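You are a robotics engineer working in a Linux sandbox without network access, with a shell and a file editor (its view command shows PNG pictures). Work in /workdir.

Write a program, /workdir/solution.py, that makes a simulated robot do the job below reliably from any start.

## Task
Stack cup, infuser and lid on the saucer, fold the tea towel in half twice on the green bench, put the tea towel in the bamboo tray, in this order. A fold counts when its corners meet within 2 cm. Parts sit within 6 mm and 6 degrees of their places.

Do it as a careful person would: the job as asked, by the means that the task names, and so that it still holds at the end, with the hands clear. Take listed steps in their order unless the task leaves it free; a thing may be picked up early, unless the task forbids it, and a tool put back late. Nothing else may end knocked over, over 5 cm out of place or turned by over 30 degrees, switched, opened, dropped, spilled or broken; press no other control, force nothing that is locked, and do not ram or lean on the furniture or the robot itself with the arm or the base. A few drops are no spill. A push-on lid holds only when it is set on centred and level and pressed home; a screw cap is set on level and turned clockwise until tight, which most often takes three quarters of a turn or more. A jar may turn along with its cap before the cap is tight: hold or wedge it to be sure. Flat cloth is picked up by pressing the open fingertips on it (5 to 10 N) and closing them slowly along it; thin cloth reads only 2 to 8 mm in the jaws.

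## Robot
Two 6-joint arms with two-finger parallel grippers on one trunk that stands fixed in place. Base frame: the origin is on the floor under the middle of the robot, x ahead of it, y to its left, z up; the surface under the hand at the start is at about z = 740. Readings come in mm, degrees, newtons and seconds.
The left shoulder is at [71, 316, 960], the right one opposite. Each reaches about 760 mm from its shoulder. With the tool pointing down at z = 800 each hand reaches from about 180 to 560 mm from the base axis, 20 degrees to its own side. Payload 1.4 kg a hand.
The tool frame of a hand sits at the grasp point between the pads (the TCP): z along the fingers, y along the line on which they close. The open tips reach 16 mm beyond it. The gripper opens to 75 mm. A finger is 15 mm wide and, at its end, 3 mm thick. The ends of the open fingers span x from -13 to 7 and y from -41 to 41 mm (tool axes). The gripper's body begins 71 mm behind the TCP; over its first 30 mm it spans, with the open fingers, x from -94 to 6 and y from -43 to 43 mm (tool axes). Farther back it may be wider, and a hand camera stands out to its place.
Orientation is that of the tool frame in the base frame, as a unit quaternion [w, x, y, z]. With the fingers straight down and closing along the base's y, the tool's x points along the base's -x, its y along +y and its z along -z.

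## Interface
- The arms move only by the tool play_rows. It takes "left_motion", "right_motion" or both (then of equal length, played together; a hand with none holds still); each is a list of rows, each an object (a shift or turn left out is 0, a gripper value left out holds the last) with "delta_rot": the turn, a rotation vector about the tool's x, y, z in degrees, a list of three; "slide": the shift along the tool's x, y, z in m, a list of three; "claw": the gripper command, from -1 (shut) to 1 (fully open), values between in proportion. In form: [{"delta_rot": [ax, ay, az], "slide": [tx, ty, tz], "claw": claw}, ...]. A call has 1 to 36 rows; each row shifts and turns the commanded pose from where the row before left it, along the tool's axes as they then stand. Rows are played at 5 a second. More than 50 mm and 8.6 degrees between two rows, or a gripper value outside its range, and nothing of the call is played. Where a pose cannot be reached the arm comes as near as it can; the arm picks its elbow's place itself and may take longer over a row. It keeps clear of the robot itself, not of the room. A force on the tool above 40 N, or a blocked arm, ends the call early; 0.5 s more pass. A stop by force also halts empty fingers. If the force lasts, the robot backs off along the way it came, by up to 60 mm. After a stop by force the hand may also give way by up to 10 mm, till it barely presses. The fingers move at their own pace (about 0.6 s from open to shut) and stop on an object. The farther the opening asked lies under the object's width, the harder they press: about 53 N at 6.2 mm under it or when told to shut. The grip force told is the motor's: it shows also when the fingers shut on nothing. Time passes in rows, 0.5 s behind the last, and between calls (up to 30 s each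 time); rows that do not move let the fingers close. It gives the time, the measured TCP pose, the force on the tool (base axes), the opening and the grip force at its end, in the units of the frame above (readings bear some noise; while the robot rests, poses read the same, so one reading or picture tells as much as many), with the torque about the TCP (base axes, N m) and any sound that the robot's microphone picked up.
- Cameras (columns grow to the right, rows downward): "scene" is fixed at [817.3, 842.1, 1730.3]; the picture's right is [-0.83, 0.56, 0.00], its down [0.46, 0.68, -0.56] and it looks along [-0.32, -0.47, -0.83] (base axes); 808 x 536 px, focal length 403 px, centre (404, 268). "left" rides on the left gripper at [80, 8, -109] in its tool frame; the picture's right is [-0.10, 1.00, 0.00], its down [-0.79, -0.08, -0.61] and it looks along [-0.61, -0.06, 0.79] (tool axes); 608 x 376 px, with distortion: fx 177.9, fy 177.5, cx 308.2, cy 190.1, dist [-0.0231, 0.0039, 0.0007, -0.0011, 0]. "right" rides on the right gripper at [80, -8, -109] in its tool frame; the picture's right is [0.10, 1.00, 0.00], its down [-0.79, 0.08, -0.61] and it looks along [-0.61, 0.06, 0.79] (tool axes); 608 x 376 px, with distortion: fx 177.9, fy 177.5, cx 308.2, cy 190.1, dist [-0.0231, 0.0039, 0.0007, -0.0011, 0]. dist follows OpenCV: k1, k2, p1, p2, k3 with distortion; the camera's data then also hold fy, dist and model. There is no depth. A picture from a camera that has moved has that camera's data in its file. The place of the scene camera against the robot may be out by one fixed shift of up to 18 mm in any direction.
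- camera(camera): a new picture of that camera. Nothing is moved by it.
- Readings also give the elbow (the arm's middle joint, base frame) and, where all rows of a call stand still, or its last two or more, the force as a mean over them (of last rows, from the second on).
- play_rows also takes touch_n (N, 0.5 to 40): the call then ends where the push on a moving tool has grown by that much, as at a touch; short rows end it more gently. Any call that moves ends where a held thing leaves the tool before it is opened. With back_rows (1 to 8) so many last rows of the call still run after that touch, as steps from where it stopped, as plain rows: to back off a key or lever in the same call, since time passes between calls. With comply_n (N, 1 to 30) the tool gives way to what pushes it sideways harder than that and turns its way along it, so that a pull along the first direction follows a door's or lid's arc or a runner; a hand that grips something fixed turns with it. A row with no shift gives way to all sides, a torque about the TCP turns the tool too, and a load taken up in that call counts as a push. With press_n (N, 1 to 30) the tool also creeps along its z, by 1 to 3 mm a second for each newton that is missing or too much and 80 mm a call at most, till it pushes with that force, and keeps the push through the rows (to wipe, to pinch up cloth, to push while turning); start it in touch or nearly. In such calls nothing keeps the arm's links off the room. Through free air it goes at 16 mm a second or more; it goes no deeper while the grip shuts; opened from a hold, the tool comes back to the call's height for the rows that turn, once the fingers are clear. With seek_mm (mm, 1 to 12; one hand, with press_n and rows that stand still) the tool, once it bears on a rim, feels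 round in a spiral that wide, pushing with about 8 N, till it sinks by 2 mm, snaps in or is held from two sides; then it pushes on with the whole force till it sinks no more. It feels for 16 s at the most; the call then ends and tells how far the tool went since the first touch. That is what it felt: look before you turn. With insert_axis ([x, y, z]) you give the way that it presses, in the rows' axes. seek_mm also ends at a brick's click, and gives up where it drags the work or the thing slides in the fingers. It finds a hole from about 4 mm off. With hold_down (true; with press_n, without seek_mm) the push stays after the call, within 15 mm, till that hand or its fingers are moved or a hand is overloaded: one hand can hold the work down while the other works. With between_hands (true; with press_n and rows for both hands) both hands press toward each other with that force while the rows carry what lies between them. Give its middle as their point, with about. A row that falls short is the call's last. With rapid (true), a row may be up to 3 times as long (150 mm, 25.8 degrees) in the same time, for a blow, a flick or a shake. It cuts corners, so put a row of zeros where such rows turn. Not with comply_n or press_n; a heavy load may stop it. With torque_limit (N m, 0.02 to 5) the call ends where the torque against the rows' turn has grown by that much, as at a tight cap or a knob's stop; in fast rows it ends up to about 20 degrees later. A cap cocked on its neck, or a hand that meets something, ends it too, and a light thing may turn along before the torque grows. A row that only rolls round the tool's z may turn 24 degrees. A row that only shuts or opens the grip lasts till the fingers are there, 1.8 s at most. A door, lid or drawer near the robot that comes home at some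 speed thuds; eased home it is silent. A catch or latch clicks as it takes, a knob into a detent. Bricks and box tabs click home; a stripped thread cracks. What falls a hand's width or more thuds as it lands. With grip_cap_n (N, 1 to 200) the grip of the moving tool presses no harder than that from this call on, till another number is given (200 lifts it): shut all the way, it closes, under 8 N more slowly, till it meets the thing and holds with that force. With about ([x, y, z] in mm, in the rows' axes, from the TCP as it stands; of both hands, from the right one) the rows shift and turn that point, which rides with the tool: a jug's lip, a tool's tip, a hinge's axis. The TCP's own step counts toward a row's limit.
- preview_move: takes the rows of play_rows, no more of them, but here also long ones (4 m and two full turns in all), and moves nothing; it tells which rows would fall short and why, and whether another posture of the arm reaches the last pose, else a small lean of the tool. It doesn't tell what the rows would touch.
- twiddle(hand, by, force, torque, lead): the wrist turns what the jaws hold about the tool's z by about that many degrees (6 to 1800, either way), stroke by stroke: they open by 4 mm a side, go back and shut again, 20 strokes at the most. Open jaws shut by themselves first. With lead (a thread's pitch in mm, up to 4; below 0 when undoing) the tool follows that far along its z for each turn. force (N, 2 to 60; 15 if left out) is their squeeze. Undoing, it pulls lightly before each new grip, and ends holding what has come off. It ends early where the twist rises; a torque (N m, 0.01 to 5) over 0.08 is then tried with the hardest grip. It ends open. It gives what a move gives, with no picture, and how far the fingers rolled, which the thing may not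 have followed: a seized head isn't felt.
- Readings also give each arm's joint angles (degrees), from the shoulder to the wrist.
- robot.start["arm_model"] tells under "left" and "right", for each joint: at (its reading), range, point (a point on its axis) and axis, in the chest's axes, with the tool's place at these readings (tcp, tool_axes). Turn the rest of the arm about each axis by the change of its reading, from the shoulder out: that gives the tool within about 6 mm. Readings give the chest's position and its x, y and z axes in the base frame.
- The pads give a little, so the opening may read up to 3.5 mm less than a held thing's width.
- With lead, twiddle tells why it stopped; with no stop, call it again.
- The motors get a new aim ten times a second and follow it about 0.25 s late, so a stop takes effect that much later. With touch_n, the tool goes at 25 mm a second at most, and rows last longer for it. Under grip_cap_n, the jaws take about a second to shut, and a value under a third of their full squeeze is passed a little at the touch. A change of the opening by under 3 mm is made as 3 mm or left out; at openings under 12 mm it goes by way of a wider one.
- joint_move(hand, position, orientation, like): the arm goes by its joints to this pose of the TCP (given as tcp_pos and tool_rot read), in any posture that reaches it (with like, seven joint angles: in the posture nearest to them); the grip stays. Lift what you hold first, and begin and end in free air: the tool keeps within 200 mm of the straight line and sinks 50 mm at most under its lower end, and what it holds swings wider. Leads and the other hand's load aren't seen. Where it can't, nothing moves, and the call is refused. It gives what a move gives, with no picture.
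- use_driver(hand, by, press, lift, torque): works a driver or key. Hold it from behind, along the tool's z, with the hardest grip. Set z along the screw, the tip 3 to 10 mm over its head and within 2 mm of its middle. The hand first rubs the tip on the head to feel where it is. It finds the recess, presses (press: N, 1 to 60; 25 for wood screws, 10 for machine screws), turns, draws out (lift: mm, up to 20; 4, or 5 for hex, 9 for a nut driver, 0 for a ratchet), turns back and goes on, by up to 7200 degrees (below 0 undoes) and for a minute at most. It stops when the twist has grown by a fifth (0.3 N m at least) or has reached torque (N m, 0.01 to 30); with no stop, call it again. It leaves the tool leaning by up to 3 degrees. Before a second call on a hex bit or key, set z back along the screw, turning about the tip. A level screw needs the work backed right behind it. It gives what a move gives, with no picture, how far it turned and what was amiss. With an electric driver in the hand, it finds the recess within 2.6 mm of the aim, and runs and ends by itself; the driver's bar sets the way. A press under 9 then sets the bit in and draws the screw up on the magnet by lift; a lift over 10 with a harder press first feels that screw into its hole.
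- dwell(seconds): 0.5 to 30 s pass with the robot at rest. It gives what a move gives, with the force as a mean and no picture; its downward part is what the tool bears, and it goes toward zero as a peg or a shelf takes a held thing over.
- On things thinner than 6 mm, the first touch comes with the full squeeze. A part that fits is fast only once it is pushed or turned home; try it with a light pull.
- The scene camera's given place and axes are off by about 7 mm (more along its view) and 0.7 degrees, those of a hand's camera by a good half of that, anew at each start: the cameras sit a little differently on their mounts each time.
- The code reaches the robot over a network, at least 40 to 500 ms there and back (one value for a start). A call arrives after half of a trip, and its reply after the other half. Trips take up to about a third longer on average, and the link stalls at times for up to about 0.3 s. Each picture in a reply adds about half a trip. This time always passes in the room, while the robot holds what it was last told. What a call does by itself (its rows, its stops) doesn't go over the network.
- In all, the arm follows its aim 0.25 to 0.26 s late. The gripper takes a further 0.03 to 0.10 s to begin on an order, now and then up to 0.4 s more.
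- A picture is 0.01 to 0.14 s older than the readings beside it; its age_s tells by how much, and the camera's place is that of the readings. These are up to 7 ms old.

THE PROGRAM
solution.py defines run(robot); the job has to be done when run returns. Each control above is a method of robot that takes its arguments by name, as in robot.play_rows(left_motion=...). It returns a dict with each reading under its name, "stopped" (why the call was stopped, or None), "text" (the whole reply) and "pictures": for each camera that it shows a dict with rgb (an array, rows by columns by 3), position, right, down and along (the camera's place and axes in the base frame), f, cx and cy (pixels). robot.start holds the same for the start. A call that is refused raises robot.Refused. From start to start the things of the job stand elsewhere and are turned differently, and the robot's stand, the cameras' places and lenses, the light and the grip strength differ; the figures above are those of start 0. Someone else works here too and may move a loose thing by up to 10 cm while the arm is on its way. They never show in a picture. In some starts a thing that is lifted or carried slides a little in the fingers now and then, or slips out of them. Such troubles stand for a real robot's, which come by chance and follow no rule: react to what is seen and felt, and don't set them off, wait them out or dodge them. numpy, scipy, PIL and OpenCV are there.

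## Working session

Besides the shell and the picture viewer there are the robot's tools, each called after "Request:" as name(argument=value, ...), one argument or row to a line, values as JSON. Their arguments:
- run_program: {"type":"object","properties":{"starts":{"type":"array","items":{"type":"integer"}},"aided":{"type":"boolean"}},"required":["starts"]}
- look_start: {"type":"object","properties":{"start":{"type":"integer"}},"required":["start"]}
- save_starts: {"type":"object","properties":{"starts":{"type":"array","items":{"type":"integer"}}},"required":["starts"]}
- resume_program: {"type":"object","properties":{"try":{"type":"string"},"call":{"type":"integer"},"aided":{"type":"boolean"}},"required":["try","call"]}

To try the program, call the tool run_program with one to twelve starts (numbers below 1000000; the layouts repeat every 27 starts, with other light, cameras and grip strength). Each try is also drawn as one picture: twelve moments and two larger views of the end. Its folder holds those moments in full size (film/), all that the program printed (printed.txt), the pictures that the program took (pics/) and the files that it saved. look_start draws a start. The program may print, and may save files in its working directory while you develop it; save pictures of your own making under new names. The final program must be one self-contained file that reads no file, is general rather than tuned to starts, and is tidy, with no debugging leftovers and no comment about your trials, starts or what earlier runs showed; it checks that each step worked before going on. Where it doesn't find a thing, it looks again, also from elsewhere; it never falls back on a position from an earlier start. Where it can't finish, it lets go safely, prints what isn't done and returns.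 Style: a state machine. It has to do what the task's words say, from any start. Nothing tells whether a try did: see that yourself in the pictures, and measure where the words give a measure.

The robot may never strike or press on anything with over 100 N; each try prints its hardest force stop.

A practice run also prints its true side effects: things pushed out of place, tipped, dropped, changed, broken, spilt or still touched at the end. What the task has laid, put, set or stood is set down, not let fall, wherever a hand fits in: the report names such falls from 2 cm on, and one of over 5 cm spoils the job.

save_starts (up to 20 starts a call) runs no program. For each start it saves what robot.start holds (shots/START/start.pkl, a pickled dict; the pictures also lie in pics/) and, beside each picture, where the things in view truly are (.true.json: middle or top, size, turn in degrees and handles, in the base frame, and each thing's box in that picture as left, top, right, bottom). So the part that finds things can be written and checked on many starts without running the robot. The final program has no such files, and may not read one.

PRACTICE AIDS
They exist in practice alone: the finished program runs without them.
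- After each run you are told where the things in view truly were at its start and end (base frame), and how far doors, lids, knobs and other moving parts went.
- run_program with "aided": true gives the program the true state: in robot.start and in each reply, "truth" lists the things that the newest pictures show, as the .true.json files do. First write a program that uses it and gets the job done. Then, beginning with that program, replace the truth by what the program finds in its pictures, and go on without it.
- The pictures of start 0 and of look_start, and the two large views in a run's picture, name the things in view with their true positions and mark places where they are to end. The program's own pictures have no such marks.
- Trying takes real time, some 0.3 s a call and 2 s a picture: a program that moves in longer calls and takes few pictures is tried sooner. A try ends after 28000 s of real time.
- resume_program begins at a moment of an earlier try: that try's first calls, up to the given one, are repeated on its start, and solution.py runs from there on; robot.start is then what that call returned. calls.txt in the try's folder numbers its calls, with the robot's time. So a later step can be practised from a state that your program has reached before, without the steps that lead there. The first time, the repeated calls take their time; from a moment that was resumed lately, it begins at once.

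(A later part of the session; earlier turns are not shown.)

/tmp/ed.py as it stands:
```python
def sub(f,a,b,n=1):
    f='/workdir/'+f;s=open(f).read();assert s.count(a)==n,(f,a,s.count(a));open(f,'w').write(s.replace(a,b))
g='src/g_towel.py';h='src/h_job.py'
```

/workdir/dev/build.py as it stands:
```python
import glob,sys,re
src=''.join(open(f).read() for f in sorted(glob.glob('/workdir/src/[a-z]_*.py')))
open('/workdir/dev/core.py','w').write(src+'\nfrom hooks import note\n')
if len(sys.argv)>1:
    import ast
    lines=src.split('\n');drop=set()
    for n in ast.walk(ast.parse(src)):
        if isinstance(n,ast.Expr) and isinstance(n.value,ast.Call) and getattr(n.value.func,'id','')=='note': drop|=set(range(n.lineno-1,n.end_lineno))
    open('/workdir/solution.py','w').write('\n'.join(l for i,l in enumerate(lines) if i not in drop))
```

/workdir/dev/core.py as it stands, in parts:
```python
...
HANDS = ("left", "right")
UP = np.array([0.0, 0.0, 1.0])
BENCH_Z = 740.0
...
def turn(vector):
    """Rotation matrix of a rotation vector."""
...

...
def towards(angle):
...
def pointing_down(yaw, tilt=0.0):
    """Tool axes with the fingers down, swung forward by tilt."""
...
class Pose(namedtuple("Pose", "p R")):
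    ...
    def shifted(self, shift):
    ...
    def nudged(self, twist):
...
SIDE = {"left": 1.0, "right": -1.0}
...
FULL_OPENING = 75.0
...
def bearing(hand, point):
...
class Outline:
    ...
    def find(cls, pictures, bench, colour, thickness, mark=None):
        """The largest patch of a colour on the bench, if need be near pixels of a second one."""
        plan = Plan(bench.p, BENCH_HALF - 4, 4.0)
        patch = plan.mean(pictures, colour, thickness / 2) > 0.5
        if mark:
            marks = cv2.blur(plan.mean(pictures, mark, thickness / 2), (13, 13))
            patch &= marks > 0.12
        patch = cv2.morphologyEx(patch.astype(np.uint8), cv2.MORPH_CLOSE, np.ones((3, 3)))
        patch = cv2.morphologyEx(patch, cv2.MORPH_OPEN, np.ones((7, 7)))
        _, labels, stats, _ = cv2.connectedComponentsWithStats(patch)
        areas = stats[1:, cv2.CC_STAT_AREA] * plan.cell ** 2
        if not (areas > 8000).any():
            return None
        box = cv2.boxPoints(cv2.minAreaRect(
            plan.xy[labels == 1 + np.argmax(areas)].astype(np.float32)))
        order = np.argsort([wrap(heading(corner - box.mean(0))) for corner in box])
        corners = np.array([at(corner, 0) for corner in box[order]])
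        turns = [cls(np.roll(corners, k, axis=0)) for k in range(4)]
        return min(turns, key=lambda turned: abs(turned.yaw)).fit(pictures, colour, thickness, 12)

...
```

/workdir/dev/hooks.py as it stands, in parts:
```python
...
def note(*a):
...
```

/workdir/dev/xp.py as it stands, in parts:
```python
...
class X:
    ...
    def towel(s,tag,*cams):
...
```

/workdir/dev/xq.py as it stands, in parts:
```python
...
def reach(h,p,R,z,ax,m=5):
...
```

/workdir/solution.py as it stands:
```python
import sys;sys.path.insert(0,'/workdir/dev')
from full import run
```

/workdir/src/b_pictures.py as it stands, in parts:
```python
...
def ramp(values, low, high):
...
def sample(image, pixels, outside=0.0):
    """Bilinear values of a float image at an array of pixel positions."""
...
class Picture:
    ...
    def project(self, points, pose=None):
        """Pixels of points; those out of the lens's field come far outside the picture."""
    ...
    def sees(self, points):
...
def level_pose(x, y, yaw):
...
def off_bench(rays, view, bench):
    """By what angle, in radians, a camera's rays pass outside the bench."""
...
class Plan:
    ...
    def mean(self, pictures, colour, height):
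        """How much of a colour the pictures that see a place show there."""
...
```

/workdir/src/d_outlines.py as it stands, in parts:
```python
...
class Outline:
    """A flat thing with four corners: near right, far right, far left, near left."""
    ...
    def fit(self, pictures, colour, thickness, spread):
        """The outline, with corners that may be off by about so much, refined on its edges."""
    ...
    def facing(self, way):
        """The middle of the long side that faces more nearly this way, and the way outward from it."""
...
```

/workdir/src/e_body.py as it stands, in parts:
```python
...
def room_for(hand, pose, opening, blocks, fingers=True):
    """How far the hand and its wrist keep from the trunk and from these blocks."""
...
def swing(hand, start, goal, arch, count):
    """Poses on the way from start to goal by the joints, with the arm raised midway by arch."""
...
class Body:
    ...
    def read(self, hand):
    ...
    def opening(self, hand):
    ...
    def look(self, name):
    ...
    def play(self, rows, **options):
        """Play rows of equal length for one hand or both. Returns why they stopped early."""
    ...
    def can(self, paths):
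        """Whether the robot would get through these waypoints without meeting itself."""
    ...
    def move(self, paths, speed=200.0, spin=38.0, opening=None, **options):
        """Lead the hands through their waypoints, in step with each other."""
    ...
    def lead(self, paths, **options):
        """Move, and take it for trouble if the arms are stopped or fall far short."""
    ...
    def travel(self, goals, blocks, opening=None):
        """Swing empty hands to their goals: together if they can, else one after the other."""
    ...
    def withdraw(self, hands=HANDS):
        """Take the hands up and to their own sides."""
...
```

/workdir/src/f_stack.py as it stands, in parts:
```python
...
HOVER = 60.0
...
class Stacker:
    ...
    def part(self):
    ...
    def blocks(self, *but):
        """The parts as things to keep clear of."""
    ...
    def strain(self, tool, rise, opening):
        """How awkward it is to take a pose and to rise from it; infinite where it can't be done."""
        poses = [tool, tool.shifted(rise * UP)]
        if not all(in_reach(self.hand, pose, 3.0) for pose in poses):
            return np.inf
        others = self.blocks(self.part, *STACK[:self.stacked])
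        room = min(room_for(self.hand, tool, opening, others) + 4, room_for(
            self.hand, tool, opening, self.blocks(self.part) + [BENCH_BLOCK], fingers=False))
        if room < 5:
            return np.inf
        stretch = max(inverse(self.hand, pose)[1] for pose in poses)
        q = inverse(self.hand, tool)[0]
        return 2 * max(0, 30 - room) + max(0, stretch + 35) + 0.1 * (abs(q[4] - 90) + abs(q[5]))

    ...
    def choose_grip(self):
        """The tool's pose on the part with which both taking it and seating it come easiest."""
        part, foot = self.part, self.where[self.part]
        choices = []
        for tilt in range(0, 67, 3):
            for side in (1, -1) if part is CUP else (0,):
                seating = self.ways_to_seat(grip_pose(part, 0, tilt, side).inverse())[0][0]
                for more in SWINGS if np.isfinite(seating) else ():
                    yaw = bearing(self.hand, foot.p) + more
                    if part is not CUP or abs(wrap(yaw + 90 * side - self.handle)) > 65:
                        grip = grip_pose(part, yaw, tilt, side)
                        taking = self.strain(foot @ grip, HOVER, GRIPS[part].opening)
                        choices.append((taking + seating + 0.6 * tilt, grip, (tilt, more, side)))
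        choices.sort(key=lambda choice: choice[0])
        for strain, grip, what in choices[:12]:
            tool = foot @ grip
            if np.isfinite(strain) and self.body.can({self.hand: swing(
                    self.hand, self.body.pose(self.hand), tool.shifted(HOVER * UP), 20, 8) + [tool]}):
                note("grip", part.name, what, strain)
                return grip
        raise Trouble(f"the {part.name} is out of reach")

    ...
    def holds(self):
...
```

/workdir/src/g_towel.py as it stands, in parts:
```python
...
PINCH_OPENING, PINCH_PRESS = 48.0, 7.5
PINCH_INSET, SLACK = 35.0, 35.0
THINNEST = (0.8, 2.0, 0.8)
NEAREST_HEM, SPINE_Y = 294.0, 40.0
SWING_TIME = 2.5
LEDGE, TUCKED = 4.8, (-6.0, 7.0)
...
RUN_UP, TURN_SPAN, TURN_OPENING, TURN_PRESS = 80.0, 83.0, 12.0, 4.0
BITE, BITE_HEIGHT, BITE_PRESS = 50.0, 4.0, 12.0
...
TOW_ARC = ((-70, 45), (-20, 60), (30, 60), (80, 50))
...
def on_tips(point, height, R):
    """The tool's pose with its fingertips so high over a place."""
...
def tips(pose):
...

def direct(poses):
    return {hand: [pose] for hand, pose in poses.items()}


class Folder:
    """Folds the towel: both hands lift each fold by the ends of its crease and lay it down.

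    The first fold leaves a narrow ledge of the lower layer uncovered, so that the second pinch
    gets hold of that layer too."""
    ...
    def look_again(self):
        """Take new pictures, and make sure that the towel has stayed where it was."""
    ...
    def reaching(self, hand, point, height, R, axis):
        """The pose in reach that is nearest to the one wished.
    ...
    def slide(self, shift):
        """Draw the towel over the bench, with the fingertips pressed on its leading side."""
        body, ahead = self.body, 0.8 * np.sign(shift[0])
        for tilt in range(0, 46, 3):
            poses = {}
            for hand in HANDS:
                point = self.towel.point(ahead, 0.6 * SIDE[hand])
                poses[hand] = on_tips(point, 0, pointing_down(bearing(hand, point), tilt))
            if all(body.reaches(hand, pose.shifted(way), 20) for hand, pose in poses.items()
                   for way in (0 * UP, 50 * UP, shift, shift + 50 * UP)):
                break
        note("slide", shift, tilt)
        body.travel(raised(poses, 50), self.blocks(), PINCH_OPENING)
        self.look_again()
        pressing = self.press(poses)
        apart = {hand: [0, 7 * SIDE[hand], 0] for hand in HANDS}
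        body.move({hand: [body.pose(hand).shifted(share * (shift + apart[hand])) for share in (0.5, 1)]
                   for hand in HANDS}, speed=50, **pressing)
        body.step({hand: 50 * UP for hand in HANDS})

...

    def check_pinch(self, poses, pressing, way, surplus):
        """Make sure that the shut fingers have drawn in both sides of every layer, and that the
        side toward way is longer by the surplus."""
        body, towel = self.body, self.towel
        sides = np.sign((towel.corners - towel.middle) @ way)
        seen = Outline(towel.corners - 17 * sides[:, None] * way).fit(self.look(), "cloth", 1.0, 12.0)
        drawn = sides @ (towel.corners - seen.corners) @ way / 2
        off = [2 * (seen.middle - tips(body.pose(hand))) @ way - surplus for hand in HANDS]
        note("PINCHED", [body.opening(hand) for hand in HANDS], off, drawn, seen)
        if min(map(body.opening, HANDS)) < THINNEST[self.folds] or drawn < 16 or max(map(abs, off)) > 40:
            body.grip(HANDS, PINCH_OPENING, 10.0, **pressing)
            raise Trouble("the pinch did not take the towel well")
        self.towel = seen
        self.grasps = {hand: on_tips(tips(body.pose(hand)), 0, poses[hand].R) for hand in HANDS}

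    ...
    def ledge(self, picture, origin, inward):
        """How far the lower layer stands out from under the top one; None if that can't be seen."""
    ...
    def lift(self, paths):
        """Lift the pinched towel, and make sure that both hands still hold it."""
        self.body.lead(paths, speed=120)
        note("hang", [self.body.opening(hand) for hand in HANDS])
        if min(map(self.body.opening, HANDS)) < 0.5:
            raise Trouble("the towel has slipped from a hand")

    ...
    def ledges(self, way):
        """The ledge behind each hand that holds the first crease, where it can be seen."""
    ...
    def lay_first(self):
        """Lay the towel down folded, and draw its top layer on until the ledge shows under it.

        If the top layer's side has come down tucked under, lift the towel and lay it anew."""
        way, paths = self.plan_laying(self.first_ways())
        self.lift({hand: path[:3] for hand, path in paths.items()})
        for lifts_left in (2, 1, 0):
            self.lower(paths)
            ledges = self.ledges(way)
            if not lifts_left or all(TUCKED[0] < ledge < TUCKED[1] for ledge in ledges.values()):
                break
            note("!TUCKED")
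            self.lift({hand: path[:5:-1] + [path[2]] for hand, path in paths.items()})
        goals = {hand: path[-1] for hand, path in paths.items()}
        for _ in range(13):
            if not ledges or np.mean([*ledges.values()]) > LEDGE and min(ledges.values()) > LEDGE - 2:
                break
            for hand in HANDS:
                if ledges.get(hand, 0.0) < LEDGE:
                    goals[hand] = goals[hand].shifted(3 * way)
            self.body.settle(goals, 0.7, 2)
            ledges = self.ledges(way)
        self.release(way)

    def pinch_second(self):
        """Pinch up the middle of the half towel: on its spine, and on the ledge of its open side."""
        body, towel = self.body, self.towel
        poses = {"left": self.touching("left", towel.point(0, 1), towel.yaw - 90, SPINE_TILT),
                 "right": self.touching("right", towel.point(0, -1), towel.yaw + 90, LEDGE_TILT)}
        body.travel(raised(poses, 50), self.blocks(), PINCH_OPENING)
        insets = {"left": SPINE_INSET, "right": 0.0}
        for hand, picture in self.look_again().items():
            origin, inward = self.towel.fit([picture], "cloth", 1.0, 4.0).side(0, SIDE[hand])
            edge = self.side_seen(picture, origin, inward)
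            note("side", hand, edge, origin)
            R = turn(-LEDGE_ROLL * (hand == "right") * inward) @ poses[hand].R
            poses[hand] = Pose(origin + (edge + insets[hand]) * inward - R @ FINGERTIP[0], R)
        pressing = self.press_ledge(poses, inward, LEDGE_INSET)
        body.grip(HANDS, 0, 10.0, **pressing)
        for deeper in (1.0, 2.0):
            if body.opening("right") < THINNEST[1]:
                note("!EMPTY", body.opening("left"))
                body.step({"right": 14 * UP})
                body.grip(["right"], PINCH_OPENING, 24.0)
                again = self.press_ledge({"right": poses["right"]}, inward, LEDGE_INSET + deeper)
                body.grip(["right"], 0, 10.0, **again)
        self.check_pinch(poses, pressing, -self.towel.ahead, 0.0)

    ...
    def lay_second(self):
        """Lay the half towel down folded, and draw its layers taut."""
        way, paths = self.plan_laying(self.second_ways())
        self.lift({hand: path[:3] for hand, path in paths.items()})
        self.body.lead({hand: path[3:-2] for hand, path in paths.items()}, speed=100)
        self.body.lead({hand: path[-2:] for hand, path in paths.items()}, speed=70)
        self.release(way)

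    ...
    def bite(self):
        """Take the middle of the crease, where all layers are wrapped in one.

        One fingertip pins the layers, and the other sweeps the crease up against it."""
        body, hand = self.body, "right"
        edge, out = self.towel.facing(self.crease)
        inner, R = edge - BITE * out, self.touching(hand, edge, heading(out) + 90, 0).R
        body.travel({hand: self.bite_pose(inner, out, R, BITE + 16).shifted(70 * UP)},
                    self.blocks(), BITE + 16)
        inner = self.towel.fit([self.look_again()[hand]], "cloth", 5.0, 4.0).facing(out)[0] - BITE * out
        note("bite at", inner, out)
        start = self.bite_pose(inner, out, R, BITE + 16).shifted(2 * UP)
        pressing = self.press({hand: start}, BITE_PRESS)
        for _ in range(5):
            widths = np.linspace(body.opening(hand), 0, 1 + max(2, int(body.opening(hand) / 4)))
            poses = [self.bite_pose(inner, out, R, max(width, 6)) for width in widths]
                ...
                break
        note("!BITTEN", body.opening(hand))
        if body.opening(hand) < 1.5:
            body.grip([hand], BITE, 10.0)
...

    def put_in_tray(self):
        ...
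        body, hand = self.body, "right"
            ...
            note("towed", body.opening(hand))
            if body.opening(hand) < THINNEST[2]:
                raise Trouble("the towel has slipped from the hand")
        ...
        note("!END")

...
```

```bash
cd /workdir; cat src/b_pictures.py
```

```text
# ---------------------------------------------------------------------------- pictures

BEAM = np.array([[x, y, z] for x in (-100, 165) for y in (-440, 440) for z in (810, 872)], float)
FINGER_OUTER = np.array([[5.5, 21.7, -41.1], [5.5, 8.3, -9.1], [5.5, 3.0, 16.0], [5.5, 0.8, 16.0]])
FINGER_INNER = np.array([[-12.5, 0.0, 8.9], [-36.5, 0.0, -31.1]])
FINGER_HULL = np.array([[6, 0, 16], [6, 4, 16], [-9, 0, 16], [6, 0, -64], [6, 30, -60],
                        [-58, 0, -64], [-58, 30, -64]], float)
HAND_IN_PICTURE = np.array([[225, 376], [190, 325], [180, 275], [240, 254], [380, 254],
                            [440, 275], [430, 325], [395, 376]], np.int32)
FAINT = 0.7
ANY_EDGE = 0.3
CIRCLE = np.array([towards(angle) for angle in range(0, 360, 5)])


def lattice(limits, step):
    """The points of a regular grid that reaches so far to all sides of the origin."""
    axes = [np.arange(-(limit // step), limit // step + 1) * step for limit in limits]
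    return np.stack(np.meshgrid(*axes), -1).reshape(-1, len(axes))


def ramp(values, low, high):
    return np.clip((values - low) / (high - low), 0, 1)


def sample(image, pixels, outside=0.0):
    """Bilinear values of a float image at an array of pixel positions."""
    flat = pixels.reshape(-1, pixels.shape[-2], 2).astype(np.float32)
    values = cv2.remap(image, flat, None, cv2.INTER_LINEAR, borderValue=(outside,) * 3)
    return values.reshape(pixels.shape[:-1] + image.shape[2:])


def greenest(chroma):
    """The greenest of the colours that fill a good part of a picture."""
    counts, cool, dull = np.histogram2d(*chroma.T, bins=80, range=[(-0.6, 1.0)] * 2)
    counts = cv2.boxFilter(counts, -1, (5, 5), normalize=False)
    peaks = (counts == cv2.dilate(counts, np.ones((7, 7)))) & (counts > 0.04 * len(chroma))
    rows, columns = np.nonzero(peaks | (counts == counts.max()))
    best = np.argmax(cool[rows] + dull[columns])
    return np.array([cool[rows[best]], dull[columns[best]]]) + 0.01


class Picture:
    """A picture with its lens, its camera's pose and maps of the colours that matter."""

    def __init__(self, data, pose, bench_chroma=None):
        self.pose = pose
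        self.focal = np.array([data["f"], data.get("fy", data["f"])])
        self.centre = np.array([data["cx"], data["cy"]]) - 0.5
        self.dist = np.array(data.get("dist", np.zeros(5)), float)
        self.rgb = np.asarray(data["rgb"], np.float32)
        self.clear = np.ones(self.rgb.shape[:2], np.float32)
        self.smooth = cv2.GaussianBlur(self.rgb, (0, 0), 0.7)
        self.grain = 1.0 + np.median(norm(self.smooth[2::3, ::3] - self.smooth[:-2:3, ::3]))
        level = np.log(self.smooth + 4)
        chroma = level[..., 1:2] - level[..., ::2]
        some, light = chroma[::3, ::3].reshape(-1, 2), level[::3, ::3].mean(-1).ravel()
        self.bench_chroma = greenest(some) if bench_chroma is None else bench_chroma
        self.bench_light = np.median(light)
        for radius in (0.09, 0.06):
            near = norm(some - self.bench_chroma) < radius
            if near.sum() > 300:
                self.bench_chroma = np.median(some[near], axis=0)
                self.bench_light = np.median(light[near])
        cool, dull = np.moveaxis(chroma - self.bench_chroma.astype(np.float32), -1, 0)
        self.dark = np.float32(self.bench_light) - level.mean(-1)
        self.green = ramp(np.hypot(cool, dull), 0.17, 0.09)
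        self.foreign = 1 - self.green
        self.teal = ramp(cool, -0.06, 0.06) * ramp(dull, -0.07, -0.14) * ramp(dull, -0.40, -0.32)
        self.grey = ramp(np.hypot(cool + 0.2, dull + 0.2), 0.19, 0.11)
        self.warm = ramp(cool, -0.06, -0.14)
        self.blue = ramp(dull, -0.29, -0.37)
        self.wood = ramp(cool, -0.15, -0.25) * ramp(dull, 0.0, 0.1)
        self.cloth = self.foreign * (1 - self.wood) * np.maximum(self.blue, ramp(dull, -0.02, -0.08))

    def project(self, points, pose=None):
        """Pixels of points; those out of the lens's field come far outside the picture."""
        pose = self.pose if pose is None else pose
        local = (np.asarray(points, float) - pose.p) @ pose.R
        depth = np.maximum(local[..., 2], 1e-3)
        x, y = local[..., 0] / depth, local[..., 1] / depth
        r2 = np.minimum(x * x + y * y, 9.0)
        k1, k2, p1, p2, k3 = self.dist
        gain = 1 + r2 * (k1 + r2 * (k2 + r2 * k3))
        x, y = np.clip(x, -9, 9), np.clip(y, -9, 9)
        bent = np.stack([x * gain + 2 * p1 * x * y + p2 * (r2 + 2 * x * x),
                         y * gain + 2 * p2 * x * y + p1 * (r2 + 2 * y * y)], -1)
        return bent * self.focal + self.centre

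    def rays(self, pixels):
        """Unit directions of pixels, in the camera's axes."""
        bent = (np.asarray(pixels, float) - self.centre) / self.focal
        flat = cv2.undistortPoints(bent[:, None], np.eye(3), self.dist)[:, 0]
        return unit(np.c_[flat, np.ones(len(flat))])

    def bench_border(self):
        """Rays of the pixels at which the outline of all that is green ends in plain view."""
        green = (cv2.GaussianBlur(self.green * self.clear, (0, 0), 1.0) > 0.5).astype(np.uint8)
        count, labels, stats, _ = cv2.connectedComponentsWithStats(green)
        large = stats[:, cv2.CC_STAT_AREA] > 0.04 * green.sum()
        large[0] = False
        contours = cv2.findContours(large[labels].astype(np.uint8), cv2.RETR_EXTERNAL,
                                    cv2.CHAIN_APPROX_NONE)[0]
        if not contours:
            return np.zeros((0, 3))
        pixels = np.vstack(contours)[::3, 0]
        rays = self.rays(pixels)
        flat = (rays[:, :2] / rays[:, 2:] * self.focal).astype(np.float32)
        hull = cv2.convexHull(flat)
        outermost = np.array([cv2.pointPolygonTest(hull, p, True) < 3 for p in flat.tolist()])
        inner = cv2.erode(self.clear, np.ones((7, 7)), borderValue=0)
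        return rays[outermost & (inner[pixels[:, 1], pixels[:, 0]] > 0)]

    def sees(self, points):
        return sample(self.clear, self.project(points))

    def hide(self, points, margin=0, pose=None):
        """Leave out what lies behind the convex hull of these points."""
        hull = cv2.convexHull(np.round(self.project(points, pose)).astype(np.int32))
        cv2.fillConvexPoly(self.clear, hull, 0.0)
        if margin:
            cv2.polylines(self.clear, [hull], True, 0.0, 2 * margin)

    def hide_balls(self, some):
        for *centre, radius in some:
            ray = centre - self.pose.p
            if ray @ self.pose.R[:, 2] > max(0.3 * norm(ray), radius):
                across = unit(np.cross(ray, self.pose.R[:, 1]))
                plane = np.array([across, np.cross(unit(ray), across)])
                self.hide(centre + (radius + 6) * CIRCLE[::6, :2] @ plane)

    def hide_ahead(self, points, margin):
        """Leave out the hull of those points that lie well in front of the camera."""
        local = self.pose.inverse().apply(points)
        ahead = points[local[:, 2] > 0.35 * norm(local)]
        if len(ahead) > 2:
            self.hide(ahead, margin)

    def hide_beam(self, margin=5):
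        steps = np.linspace(0, 1, 12)[:, None, None]
        self.hide_ahead((BEAM[:, None, None] * steps + BEAM * (1 - steps)).reshape(-1, 3), margin)

    def hide_hand(self, mount, opening):
        cv2.fillPoly(self.clear, [HAND_IN_PICTURE], 0.0)
        for side in (1, -1):
            self.hide((FINGER_HULL + [0, opening / 2, 0]) * [1, side, 1], 2, mount)

    def across(self, points, onward, pose=None):
        """The pixels of points on a line, and its normals there: to the right of its way."""
        pixels = self.project(points, pose)
        return pixels, unit(self.project(onward, pose) - pixels)[:, ::-1] * [-1, 1]

    def edginess(self, pixels, normal, inside):
        """How much pixels lie on an edge across these normals, with one kind of pixel behind it."""
        change = sample(self.smooth, pixels + normal) - sample(self.smooth, pixels - normal)
        step = sample(inside, pixels - 1.5 * normal) - sample(inside, pixels + 1.5 * normal)
        return np.sqrt(norm(change)) * (ANY_EDGE + np.clip(step, 0, 1)) * sample(self.clear, pixels)

    def edges(self, points, onward, reach, inside, pose=None, outermost=False, strict=True):
        """Look across a predicted line for edges with one kind of pixel on their left; unless
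        strict, others will do too. onward holds points a little farther along the line.

        Returns which points found their edge, the edges' pixels and the line's normals."""
        pixels, normal = self.across(points, onward, pose)
        along = normal[:, ::-1] * [1, -1]
        offsets = np.arange(-2 * reach - 10, 2 * reach + 11) / 2
        lines = pixels[:, None] + offsets[None, :, None] * normal[:, None]

        def band(image):
            return sum(sample(image, lines + k * along[:, None]) for k in (-1, 0, 1)) / 3

        slope = norm(gaussian_filter1d(band(self.rgb), 1.4, axis=1, order=1))
        share = uniform_filter1d(band(inside), 3, axis=1)
        step = np.clip(np.roll(share, 4, axis=1) - np.roll(share, -4, axis=1), 0, 1)
        valid = (slope >= np.roll(slope, 1, axis=1)) & (slope > np.roll(slope, -1, axis=1))
        valid &= (abs(offsets) <= reach) & (slope > 1)
        valid &= uniform_filter1d(band(self.clear), 13 if strict else 7, axis=1) > 0.99
        valid &= (step > 0.4) | (not strict) & (slope > FAINT * self.grain)
        score = valid * np.sqrt(slope) * (ANY_EDGE + step)
        score *= np.exp(offsets / 6 if outermost else -0.5 * (offsets / reach) ** 2)
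        rows = np.flatnonzero(valid.any(1))
        best = score[rows].argmax(1)
        a, b, c = (slope[rows, best + k] for k in (-1, 0, 1))
        found = offsets[best] + 0.25 * (a - c) / (a - 2 * b + c - 1e-9)
        return rows, pixels[rows] + found[:, None] * normal[rows], normal[rows]


def outline(corners, spacing, margin=0.0):
    """Points along a polygon, and for each a point a little farther along."""
    points, onward = [], []
    for a, b in zip(corners, np.roll(corners, -1, axis=0)):
        steps = np.arange(margin + spacing / 2, norm(b - a) - margin, spacing)[:, None]
        points.append(a + steps * unit(b - a))
        onward.append(a + (steps + 1) * unit(b - a))
    return np.vstack(points), np.vstack(onward)


def rectangle(half, height=0.0):
    return np.array([[sx * half[0], sy * half[1], height]
                     for sx, sy in ((-1, -1), (1, -1), (1, 1), (-1, 1))], float)


def level_pose(x, y, yaw):
    return Pose(np.array([x, y, BENCH_Z]), rot_z(yaw))


def off_bench(rays, view, bench):
    """By what angle, in radians, a camera's rays pass outside the bench."""
    corners = view.inverse().apply(bench.apply(rectangle(BENCH_HALF)))
    return (rays @ unit(np.cross(corners, np.roll(corners, -1, axis=0))).T).max(1)


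class Plan:
    """A regular grid over the bench, on which pictures are laid as if seen from above."""

    def __init__(self, middle, half, cell):
        self.cell = cell
        self.xs = middle[0] + np.arange(-half[0], half[0] + cell, cell)
        self.ys = middle[1] + np.arange(-half[1], half[1] + cell, cell)
        self.xy = np.stack(np.meshgrid(self.xs, self.ys, indexing="ij"), -1)

    def pixels(self, picture, height):
        level = np.full(self.xy.shape[:2] + (1,), BENCH_Z + height)
        return picture.project(np.concatenate([self.xy, level], -1))

    def mean(self, pictures, colour, height):
        """How much of a colour the pictures that see a place show there."""
        hits, seen = 0.0, 1e-3
        for picture in pictures:
            pixels = self.pixels(picture, height)
            clear = sample(picture.clear, pixels)
            hits, seen = hits + clear * sample(getattr(picture, colour), pixels), seen + clear
        return hits / seen

    def best(self, score):
        index = np.unravel_index(np.argmax(score), score.shape)
        return self.xy[index].copy(), float(score[index])

    def box_sum(self, values, half):
        size = tuple(2 * int(round(h / self.cell)) + 1 for h in half[::-1])
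        return cv2.boxFilter(values, -1, size, normalize=False, borderType=cv2.BORDER_CONSTANT)


# ---------------------------------------------------------------------------- calibration

class Calibration:
    """A Kalman filter over the errors of both arms, of the cameras, and the bench's place.

    For each arm: joint offsets (6), joint give per N m (4), base shift (3), base tilt (2),
    camera shift (3) and camera turn (3). Then the scene camera's twist and the bench."""

    PART = {"left": np.arange(21), "right": np.arange(21, 42), "scene": np.arange(42, 48)}
    BENCH = np.arange(48, 51)
    ARM_MEAN = np.r_[np.zeros(6), 0.05, 0.02, 0.35, 0.55, np.zeros(4), -0.6, np.zeros(6)]
    ARM_SPREAD = np.r_[0.7, 0.8, 0.8, 3, 2, 2, 0.03, 0.08, 0.15, 0.3, 12, 8, 5, 0.15, 0.2,
                       3, 3, 3, 0.3, 0.3, 0.3]
    ARM_DRIFT = np.r_[[0.02] * 6, np.zeros(4), [0.15] * 3, np.zeros(8)]
    POSE_NOISE = np.r_[[0.6] * 3, [0.07] * 3, [0.5, 0.5, 0.01]]

    def __init__(self, bench):
        self.x = np.r_[self.ARM_MEAN, self.ARM_MEAN, np.zeros(6), bench, 0.0]
        spread = np.r_[self.ARM_SPREAD, self.ARM_SPREAD, [11] * 3, [0.5] * 3, 30, 30, 1.0]
        self.P = np.diag(spread ** 2)
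        for shared, sigma in (([13, 34], 0.3), ([14, 35], 0.6)):
            self.P[np.ix_(shared, shared)] += sigma ** 2

    @property
    def bench(self):
        return level_pose(*self.x[self.BENCH])

    def error(self, hand, q, part=None, torques=None):
        """The rigid motion that takes the tool from where it is read to where it is."""
        part = self.x[self.PART[hand]] if part is None else part
        torques = gravity_torques(hand, q) if torques is None else torques
        bent = q + part[:6] + np.r_[0, part[6:10] * torques, 0]
        tilt = turn([part[13], part[14], 0])
        base = Pose(SHOULDER[hand] - tilt @ SHOULDER[hand] + part[10:13], tilt)
        return base @ forward(hand, bent)[0] @ forward(hand, q)[0].inverse()

    def true_pose(self, hand, read):
        return self.error(hand, inverse(hand, read)[0]) @ read

    def read_pose(self, hand, true):
        read = true
        for _ in range(3):
            read = self.error(hand, inverse(hand, read)[0]).inverse() @ true
        return read

    def mount(self, hand, part=None):
        part = self.x[self.PART[hand]] if part is None else part
        return CAMERA_MOUNT[hand].nudged(part[15:21])

    def knows_mount(self, hand):
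        index = self.PART[hand][15:18]
        return self.P[index, index].sum() < 0.5

    def camera(self, name, read):
        """The camera's true pose as a function of its share of the state."""
        if name == "scene":
            return read.nudged
        q = inverse(name, read)[0]
        torques = gravity_torques(name, q)
        return lambda part: self.error(name, q, part, torques) @ read @ self.mount(name, part)

    def absorb(self, index, H, spread, local, information):
        """Take in the optimum of a fit over local quantities H x with the given prior spread."""
        gain = self.P[:, index] @ H.T @ np.linalg.inv(spread)
        after = np.linalg.inv(np.linalg.inv(spread) + information)
        self.x = self.x + gain @ local
        self.P = self.P - gain @ (spread - after) @ gain.T

    def fit_bench(self, name, read, picture):
        """Refine the state so that the bench's edges lie where the picture shows them."""
        share, camera = self.PART[name], self.camera(name, read)
        if name != "scene":
            self.P[share, share] += self.ARM_DRIFT ** 2
        pose, bench = camera(self.x[share]), self.x[self.BENCH]
        index = np.r_[share, self.BENCH]
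        H = np.zeros((9, len(index)))
        H[:6, :-3] = jacobian(lambda part: pose.twist_to(camera(part)), self.x[share])[1]
        H[6:, -3:] = np.eye(3)
        spread = H @ self.P[np.ix_(index, index)] @ H.T + np.diag(self.POSE_NOISE ** 2)
        rim, onward = outline(rectangle(BENCH_HALF), 12.0, 10.0)
        local, doubt = np.zeros(9), np.sqrt(np.trace(spread[3:6, 3:6]))
        if doubt > 0.5:
            picture.hide_beam(5 + int(6 * doubt))
            rays = picture.bench_border()

            def beyond(y):
                return picture.focal[0] * off_bench(rays, pose.nudged(y), level_pose(*(bench + y[6:])))

            for scale in (20, 10, 5, 2, 1):
                local = robust_fit(beyond, local, 0, np.linalg.inv(spread), scale)[0]
        for reach, scale in ((8, 1.2), (3, 0.6)):
            frame = level_pose(*(bench + local[6:]))
            rows, pixels, normal = picture.edges(frame.apply(rim), frame.apply(onward), reach,
                                                 picture.green, pose.nudged(local), reach > 4)
            if len(rows) < 20:
                picture.pose = pose
                return

            def residuals(y):
                points = level_pose(*(bench + y[6:])).apply(rim[rows])
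                return ((picture.project(points, pose.nudged(y)) - pixels) * normal).sum(1)

            local, information = robust_fit(residuals, local, 0, np.linalg.inv(spread), scale, 6)
        if np.mean(abs(residuals(local)) < 1.2) > 0.6:
            self.absorb(index, H, spread, local, information)
        picture.pose = camera(self.x[share])

    def belied_by(self, picture):
        """Whether a picture from well above shows the bench where it should not be."""
        outside = picture.focal[0] * off_bench(picture.bench_border(), picture.pose, self.bench) > 3
        return picture.pose.p[2] > BENCH_Z + 250 and outside.sum() > 14

    def forget(self, hand):
        """Drop what was learnt about an arm's joints and base."""
        index = self.PART[hand][:15]
        self.P[index] = self.P[:, index] = 0
        self.x[index], self.P[index, index] = self.ARM_MEAN[:15], self.ARM_SPREAD[:15] ** 2

    def fit_fingers(self, hand, picture, opening):
        """Refine the camera's mount so that the empty fingers lie where the picture shows them."""
        points, onward = [], []
        for a, b in (*zip(FINGER_OUTER, FINGER_OUTER[1:]), FINGER_INNER):
            steps = a + np.linspace(0.15, 0.85, 8)[:, None] * (b - a) + [0, opening / 2, 0]
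            for side in (1, -1):
                points.append(steps * [1, side, 1])
                onward.append((steps + side * unit(b - a)) * [1, side, 1])
        points, onward = np.vstack(points), np.vstack(onward)
        index = self.PART[hand][15:21]
        spread = self.P[np.ix_(index, index)] + np.diag([0.4] * 3 + [0.02] * 3) ** 2
        prior, mount = np.linalg.inv(spread), self.mount(hand)
        finger = (picture.foreign * (1 - picture.blue) * (1 - picture.teal)
                  * ramp(picture.dark, -0.45, -0.2))
        shifts = lattice([10, 10, 10], 1.0)
        score = picture.edginess(picture.project(points - shifts[:, None], mount),
                                 picture.across(points, onward, mount)[1], finger).mean(1)
        score *= np.exp(-0.008 * (shifts @ prior[:3, :3] * shifts).sum(1))
        local = np.r_[shifts[np.argmax(score)], 0, 0, 0]
        for scale in (1.0, 0.5):
            rows, pixels, normal = picture.edges(points, onward, 2, finger, mount.nudged(local))
            if len(rows) < 0.6 * len(points):
                return

            def residuals(y):
                return ((picture.project(points[rows], mount.nudged(y)) - pixels) * normal).sum(1)

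            local, information = robust_fit(residuals, local, 0, prior, scale)
        self.absorb(index, np.eye(6), spread, local, information / 3)


def find_bench(picture):
    """The middle of the bench, roughly, from a picture that shows most of it."""
    plan = Plan((500, 0), (900, 1300), 8.0)
    pixels = plan.pixels(picture, 0)
    green = sample(picture.green, pixels)
    return plan.best(plan.box_sum(green - 0.25 * sample(picture.clear, pixels), BENCH_HALF))[0]
```

```bash
cd /workdir; python3 - <<'E'
exec(open('/tmp/ed.py').read())
f='src/f_stack.py'
sub(f,'choices.append((taking + seating + 0.6 * tilt, grip, (tilt, more, side)))','choices.append((taking + seating + 0.6 * tilt, grip))')
sub(f,'for strain, grip, what in choices[:12]:','for strain, grip in choices[:12]:')
sub(f,'note("grip", part.name, what, strain)','note("grip", part.name, strain)')
sub('src/b_pictures.py','count, labels, stats, _ = cv2','_, labels, stats, _ = cv2')
E
python3 dev/build.py x; python3 -m pyflakes solution.py 2>&1 | head; awk 'length>100{print NR": "$0}' solution.py; wc solution.py
```

```text
python3.13: No module named pyflakes
283:         self.cloth = self.foreign * (1 - self.wood) * np.maximum(self.blue, ramp(dull, -0.02, -0.08))
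539:                 return picture.focal[0] * off_bench(rays, pose.nudged(y), level_pose(*(bench + y[6:])))
775:     score = sum((picture.sees(points) * (sample(picture.teal, picture.project(points)) - 0.4)).sum(1)
780: # ---------------------------------------------------------------------------- the towel and the tray
873:         """The middle of the long side that faces more nearly this way, and the way outward from it."""
886:     grid = origin + np.arange(-40, 40, 2)[:, None, None] * np.cross(inward, UP) + depths[:, None] * inward
1083:         """Swings to these goals, in an arch that is as high as it has to be; None if there is none."""
1253:                     self.hand, self.body.pose(self.hand), tool.shifted(HOVER * UP), 20, 8) + [tool]}):
1525:             pose = on_tips(point, height, turn(about * axis) @ turn(across * np.cross(axis, UP)) @ R)
1579:         body.move({hand: [body.pose(hand).shifted(share * (shift + apart[hand])) for share in (0.5, 1)]
1605:         """Ways to lay the first fold so that its spine comes to lie within the left hand's reach."""
1623:         """The first of these ways of laying down that the arms get through, and the hands' paths."""
1635:         seen = Outline(towel.corners - 17 * sides[:, None] * way).fit(self.look(), "cloth", 1.0, 12.0)
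1638:         if min(map(body.opening, HANDS)) < THINNEST[self.folds] or drawn < 16 or max(map(abs, off)) > 40:
1650:         body.travel({hand: self.reaching(hand, tips(pose) + [0, 45 * SIDE[hand], 0], 85, pose.R, towards(0))
1710:             self.body.lead({hand: [path[k]] for hand, path in paths.items()}, speed=40 if k < 7 else 100)
1726:             if not ledges or np.mean([*ledges.values()]) > LEDGE and min(ledges.values()) > LEDGE - 2:
1736:         """Pinch up the middle of the half towel: on its spine, and on the ledge of its open side."""
1799:             point = start + share * (goal - start) + (TURN_SPAN + 2 * share) * towards(facing - 90 * SIDE[hand])
1802:                 pose = self.reaching(hand, point, BITE_HEIGHT, R, towards(bearing(hand, point) + 90))
1805:             if pose.R[2, 2] > -0.87 or room_for(hand, pose, TURN_OPENING, self.stacker.blocks()) < 10:
1818:             if paths and self.body.can({hand: [path[0].shifted(50 * UP)] + path for hand, path in paths.items()}):
1823:         """Turn the folded towel under the fingertips of both hands, until its crease faces the tray."""
1848:         inner = self.towel.fit([self.look_again()[hand]], "cloth", 5.0, 4.0).facing(out)[0] - BITE * out
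1854:             if not body.play({hand: list(map(row, poses, poses[1:], widths[1:])) + [{}] * 2}, **pressing):
1867:         stations = [(start + 4 * way, 16), *((wall + past * way, height) for past, height in TOW_ARC),
1869:         path = [self.reaching(hand, point, height, R, np.cross(UP, way)) for point, height in stations]
1926:             self.body.withdraw([hand for hand in HANDS if self.body.pose(hand).p[2] < BENCH_Z + 150])
1935:         self.body.travel({hand: Pose(np.array([x, 300 * SIDE[hand], z]), pointing_down(yaw * SIDE[hand], tilt))
 2016 11424 96846 solution.py
```

```bash
cd /workdir; python3 - <<'E'
exec(open('/tmp/ed.py').read())
b='src/b_pictures.py';c='src/c_parts.py';d='src/d_outlines.py';e='src/e_body.py';f='src/f_stack.py'
sub(b,'''        self.cloth = self.foreign * (1 - self.wood) * np.maximum(self.blue, ramp(dull, -0.02, -0.08))''','''        checked = np.maximum(self.blue, ramp(dull, -0.02, -0.08))
        self.cloth = self.foreign * (1 - self.wood) * checked''')
sub(b,'''                return picture.focal[0] * off_bench(rays, pose.nudged(y), level_pose(*(bench + y[6:])))''','''                angles = off_bench(rays, pose.nudged(y), level_pose(*(bench + y[6:])))
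                return picture.focal[0] * angles''')
sub(c,'''    score = sum((picture.sees(points) * (sample(picture.teal, picture.project(points)) - 0.4)).sum(1)
                for picture in pictures)
''','''    score = sum(picture.sees(points) * (sample(picture.teal, picture.project(points)) - 0.4)
                for picture in pictures).sum(1)
''')
sub(d,'- the towel and the tray\n','- towel and tray\n')
sub(d,'"""The middle of the long side that faces more nearly this way, and the way outward from it."""','"""The middle of the long side that faces more nearly this way, and its way outward."""')
sub(d,'''    grid = origin + np.arange(-40, 40, 2)[:, None, None] * np.cross(inward, UP) + depths[:, None] * inward
    pixels = picture.project(grid + 2 * UP)
''','''    along = np.arange(-40, 40, 2)[:, None, None] * np.cross(inward, UP)
    pixels = picture.project(origin + along + depths[:, None] * inward + 2 * UP)
''')
sub(e,'"""Swings to these goals, in an arch that is as high as it has to be; None if there is none."""','"""Swings to these goals, in an arch as high as it has to be; None if there is none."""')
sub(f,'''            tool = foot @ grip
            if np.isfinite(strain) and self.body.can({self.hand: swing(
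                    self.hand, self.body.pose(self.hand), tool.shifted(HOVER * UP), 20, 8) + [tool]}):
''','''            tool = foot @ grip
            path = swing(self.hand, self.body.pose(self.hand), tool.shifted(HOVER * UP), 20, 8)
            if np.isfinite(strain) and self.body.can({self.hand: path + [tool]}):
''')
sub(g,'''            pose = on_tips(point, height, turn(about * axis) @ turn(across * np.cross(axis, UP)) @ R)
''','''            lean = turn(about * axis) @ turn(across * np.cross(axis, UP))
            pose = on_tips(point, height, lean @ R)
''')
sub(g,'''        apart = {hand: [0, 7 * SIDE[hand], 0] for hand in HANDS}
        body.move({hand: [body.pose(hand).shifted(share * (shift + apart[hand])) for share in (0.5, 1)]
''','''        ways = {hand: shift + [0, 7 * SIDE[hand], 0] for hand in HANDS}
        body.move({hand: [body.pose(hand).shifted(share * ways[hand]) for share in (0.5, 1)]
''')
sub(g,'''"""Ways to lay the first fold so that its spine comes to lie within the left hand's reach."""''','''"""Ways to lay the first fold so that its spine comes within the left hand's reach."""''')
sub(g,'''"""The first of these ways of laying down that the arms get through, and the hands' paths."""''','''"""The first of these ways of laying down that the arms get through, and its paths."""''')
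sub(g,'''        seen = Outline(towel.corners - 17 * sides[:, None] * way).fit(self.look(), "cloth", 1.0, 12.0)
''','''        expected = Outline(towel.corners - 17 * sides[:, None] * way)
        seen = expected.fit(self.look(), "cloth", 1.0, 12.0)
''')
sub(g,'''        if min(map(body.opening, HANDS)) < THINNEST[self.folds] or drawn < 16 or max(map(abs, off)) > 40:
''','''        if not self.holds(HANDS, PINCHED[self.folds]) or drawn < 16 or max(map(abs, off)) > 40:
''')
sub(g,'THINNEST = (0.8, 2.0, 0.8)','PINCHED, THINNEST = (0.8, 2.0, 1.5), 0.5')
sub(g,'''        if min(map(self.body.opening, HANDS)) < 0.5:
''','''        if not self.holds(HANDS):
''')
sub(g,'if body.opening("right") < THINNEST[1]:','if not self.holds(["right"], PINCHED[1]):')
sub(g,'if body.opening(hand) < 1.5:','if not self.holds([hand], PINCHED[2]):')
sub(g,'if body.opening(hand) < THINNEST[2]:','if not self.holds([hand]):')
sub(g,'''    def check_pinch(self''','''    def holds(self, hands, thickness=THINNEST):
        return min(map(self.body.opening, hands)) >= thickness

    def check_pinch(self''')
sub(g,'''        body.travel({hand: self.reaching(hand, tips(pose) + [0, 45 * SIDE[hand], 0], 85, pose.R, towards(0))
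                     for hand, pose in poses.items()}, self.blocks(), PINCH_OPENING)
''','''        beside = {hand: tips(pose) + [0, 45 * SIDE[hand], 0] for hand, pose in poses.items()}
        body.travel({hand: self.reaching(hand, beside[hand], 85, pose.R, towards(0))
                     for hand, pose in poses.items()}, self.blocks(), PINCH_OPENING)
''')
sub(g,'''            self.body.lead({hand: [path[k]] for hand, path in paths.items()}, speed=40 if k < 7 else 100)
''','''            self.body.lead(stretch(paths, [k]), speed=40 if k < 7 else 100)
''')
sub(g,'''def direct(poses):
    return {hand: [pose] for hand, pose in poses.items()}
''','''def direct(poses):
    return {hand: [pose] for hand, pose in poses.items()}


def stretch(paths, stations):
    """Some stations of each hand's path."""
    return {hand: [path[k] for k in stations] for hand, path in paths.items()}
''')
sub(g,'self.lift({hand: path[:3] for hand, path in paths.items()})','self.lift(stretch(paths, (0, 1, 2)))',2)
sub(g,'self.lift({hand: path[:5:-1] + [path[2]] for hand, path in paths.items()})','self.lift(stretch(paths, (10, 9, 8, 7, 6, 2)))')
sub(g,'''        self.body.lead({hand: path[3:-2] for hand, path in paths.items()}, speed=100)
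        self.body.lead({hand: path[-2:] for hand, path in paths.items()}, speed=70)
''','''        self.body.lead(stretch(paths, (3, 4, 5, 6)), speed=100)
        self.body.lead(stretch(paths, (7, 8)), speed=70)
''')
sub(g,'''            if not ledges or np.mean([*ledges.values()]) > LEDGE and min(ledges.values()) > LEDGE - 2:
''','''            widths = list(ledges.values())
            if not widths or np.mean(widths) > LEDGE and min(widths) > LEDGE - 2:
''')
sub(g,'"""Pinch up the middle of the half towel: on its spine, and on the ledge of its open side."""','"""Pinch up the middle of the half towel: on its spine, and on its open side\'s ledge."""')
sub(g,'''            point = start + share * (goal - start) + (TURN_SPAN + 2 * share) * towards(facing - 90 * SIDE[hand])
''','''            aside = (TURN_SPAN + 2 * share) * towards(facing - 90 * SIDE[hand])
            point = start + share * (goal - start) + aside
''')
sub(g,'''                pose = self.reaching(hand, point, BITE_HEIGHT, R, towards(bearing(hand, point) + 90))
''','''                axis = towards(bearing(hand, point) + 90)
                pose = self.reaching(hand, point, BITE_HEIGHT, R, axis)
''')
sub(g,'''            if pose.R[2, 2] > -0.87 or room_for(hand, pose, TURN_OPENING, self.stacker.blocks()) < 10:
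''','''            room = room_for(hand, pose, TURN_OPENING, self.stacker.blocks())
            if pose.R[2, 2] > -0.87 or room < 10:
''')
sub(g,'''            if paths and self.body.can({hand: [path[0].shifted(50 * UP)] + path for hand, path in paths.items()}):
''','''            if paths and self.body.can({hand: [path[0].shifted(50 * UP)] + path
                                        for hand, path in paths.items()}):
''')
sub(g,'"""Turn the folded towel under the fingertips of both hands, until its crease faces the tray."""','"""Turn the folded towel under both hands\' fingertips, until its crease faces the tray."""')
sub(g,'''        inner = self.towel.fit([self.look_again()[hand]], "cloth", 5.0, 4.0).facing(out)[0] - BITE * out
''','''        picture = self.look_again()[hand]
        inner = self.towel.fit([picture], "cloth", 5.0, 4.0).facing(out)[0] - BITE * out
''')
sub(g,'''            if not body.play({hand: list(map(row, poses, poses[1:], widths[1:])) + [{}] * 2}, **pressing):
''','''            rows = list(map(row, poses, poses[1:], widths[1:])) + [{}] * 2
            if not body.play({hand: rows}, **pressing):
''')
sub(g,'''        stations = [(start + 4 * way, 16), *((wall + past * way, height) for past, height in TOW_ARC),
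                    (end - 25 * way, 32), (end, 12)]
        path = [self.reaching(hand, point, height, R, np.cross(UP, way)) for point, height in stations]
''','''        stations = [(wall + past * way, height) for past, height in TOW_ARC]
        stations = [(start + 4 * way, 16), *stations, (end - 25 * way, 32), (end, 12)]
        path = [self.reaching(hand, *station, R, np.cross(UP, way)) for station in stations]
''')
sub(h,'''            self.body.withdraw([hand for hand in HANDS if self.body.pose(hand).p[2] < BENCH_Z + 150])
''','''            low = [hand for hand in HANDS if self.body.pose(hand).p[2] < BENCH_Z + 150]
            self.body.withdraw(low)
''')
sub(h,'''        self.body.travel({hand: Pose(np.array([x, 300 * SIDE[hand], z]), pointing_down(yaw * SIDE[hand], tilt))
                          for hand in HANDS}, self.folder.blocks(), FULL_OPENING)
''','''        poses = {hand: Pose(np.array([x, 300 * side, z]), pointing_down(yaw * side, tilt))
                 for hand, side in SIDE.items()}
        self.body.travel(poses, self.folder.blocks(), FULL_OPENING)
''')
sub(g,'PINCH_INSET, SLACK = 35.0, 35.0\nPINCHED, THINNEST = (0.8, 2.0, 1.5), 0.5\n','PINCH_INSET, SLACK = 35.0, 35.0\n# The least that the jaws read: on a good pinch of the towel, by its folds, and on any cloth.\nPINCHED, THINNEST = (0.8, 2.0, 1.5), 0.5\n')
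E
grep -n "stretch" src/*.py | head -20; sed -i 's/stretch = max(inverse/beyond = max(inverse/; s/max(0, stretch + 35)/max(0, beyond + 35)/' src/f_stack.py
python3 dev/build.py x; awk 'length>100{print NR": "$0}' solution.py; python3 -c "import solution"; python3 - <<'E'
import ast,builtins,symtable
src=open('/workdir/solution.py').read();t=ast.parse(src)
import sys;sys.path.insert(0,'/workdir');import solution
def walk(tb):
    for s in tb.get_symbols():
        if s.is_global() and s.is_referenced() and not hasattr(solution,s.get_name()) and not hasattr(builtins,s.get_name()): print('undefined',tb.get_name(),s.get_name())
    for c in tb.get_children(): walk(c)
walk(symtable.symtable(src,'s','exec'))
import re
for n in ast.walk(t):
    if isinstance(n,(ast.FunctionDef,ast.ClassDef)) and len(re.findall(r'\b'+n.name+r'\b',src))<2: print('unused def',n.name)
    if isinstance(n,ast.FunctionDef):
        st={x.id for x in ast.walk(n) if isinstance(x,ast.Name) and isinstance(x.ctx,ast.Store)};ld={x.id for x in ast.walk(n) if isinstance(x,ast.Name) and isinstance(x.ctx,ast.Load)}
        if st-ld-{'_'}: print('unused var',n.name,st-ld-{'_'})
for k in vars(solution):
    if k.isupper() and len(re.findall(r'\b'+k+r'\b',src))<2: print('unused const',k)
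E
grep -n "note(" solution.py
```

```text
src/e_body.py:201:        """Shift the hands, drawing them in where an arm would else come to be stretched out."""
src/f_stack.py:98:        stretch = max(inverse(self.hand, pose)[1] for pose in poses)
src/f_stack.py:100:        return 2 * max(0, 30 - room) + max(0, stretch + 35) + 0.1 * (abs(q[4] - 90) + abs(q[5]))
src/g_towel.py:58:def stretch(paths, stations):
src/g_towel.py:343:            self.body.lead(stretch(paths, [k]), speed=40 if k < 7 else 100)
src/g_towel.py:351:        self.lift(stretch(paths, (0, 1, 2)))
src/g_towel.py:358:            self.lift(stretch(paths, (10, 9, 8, 7, 6, 2)))
src/g_towel.py:413:        self.lift(stretch(paths, (0, 1, 2)))
src/g_towel.py:414:        self.body.lead(stretch(paths, (3, 4, 5, 6)), speed=100)
src/g_towel.py:415:        self.body.lead(stretch(paths, (7, 8)), speed=70)
undefined top hand
undefined top side
undefined top x
undefined top y
undefined top z
undefined top angle
unused def __matmul__
```

```bash
cd /workdir; cp -r src dev/bak/src_149; cp solution.py dev/bak/solution_149.py
```

```text
(no output)
```

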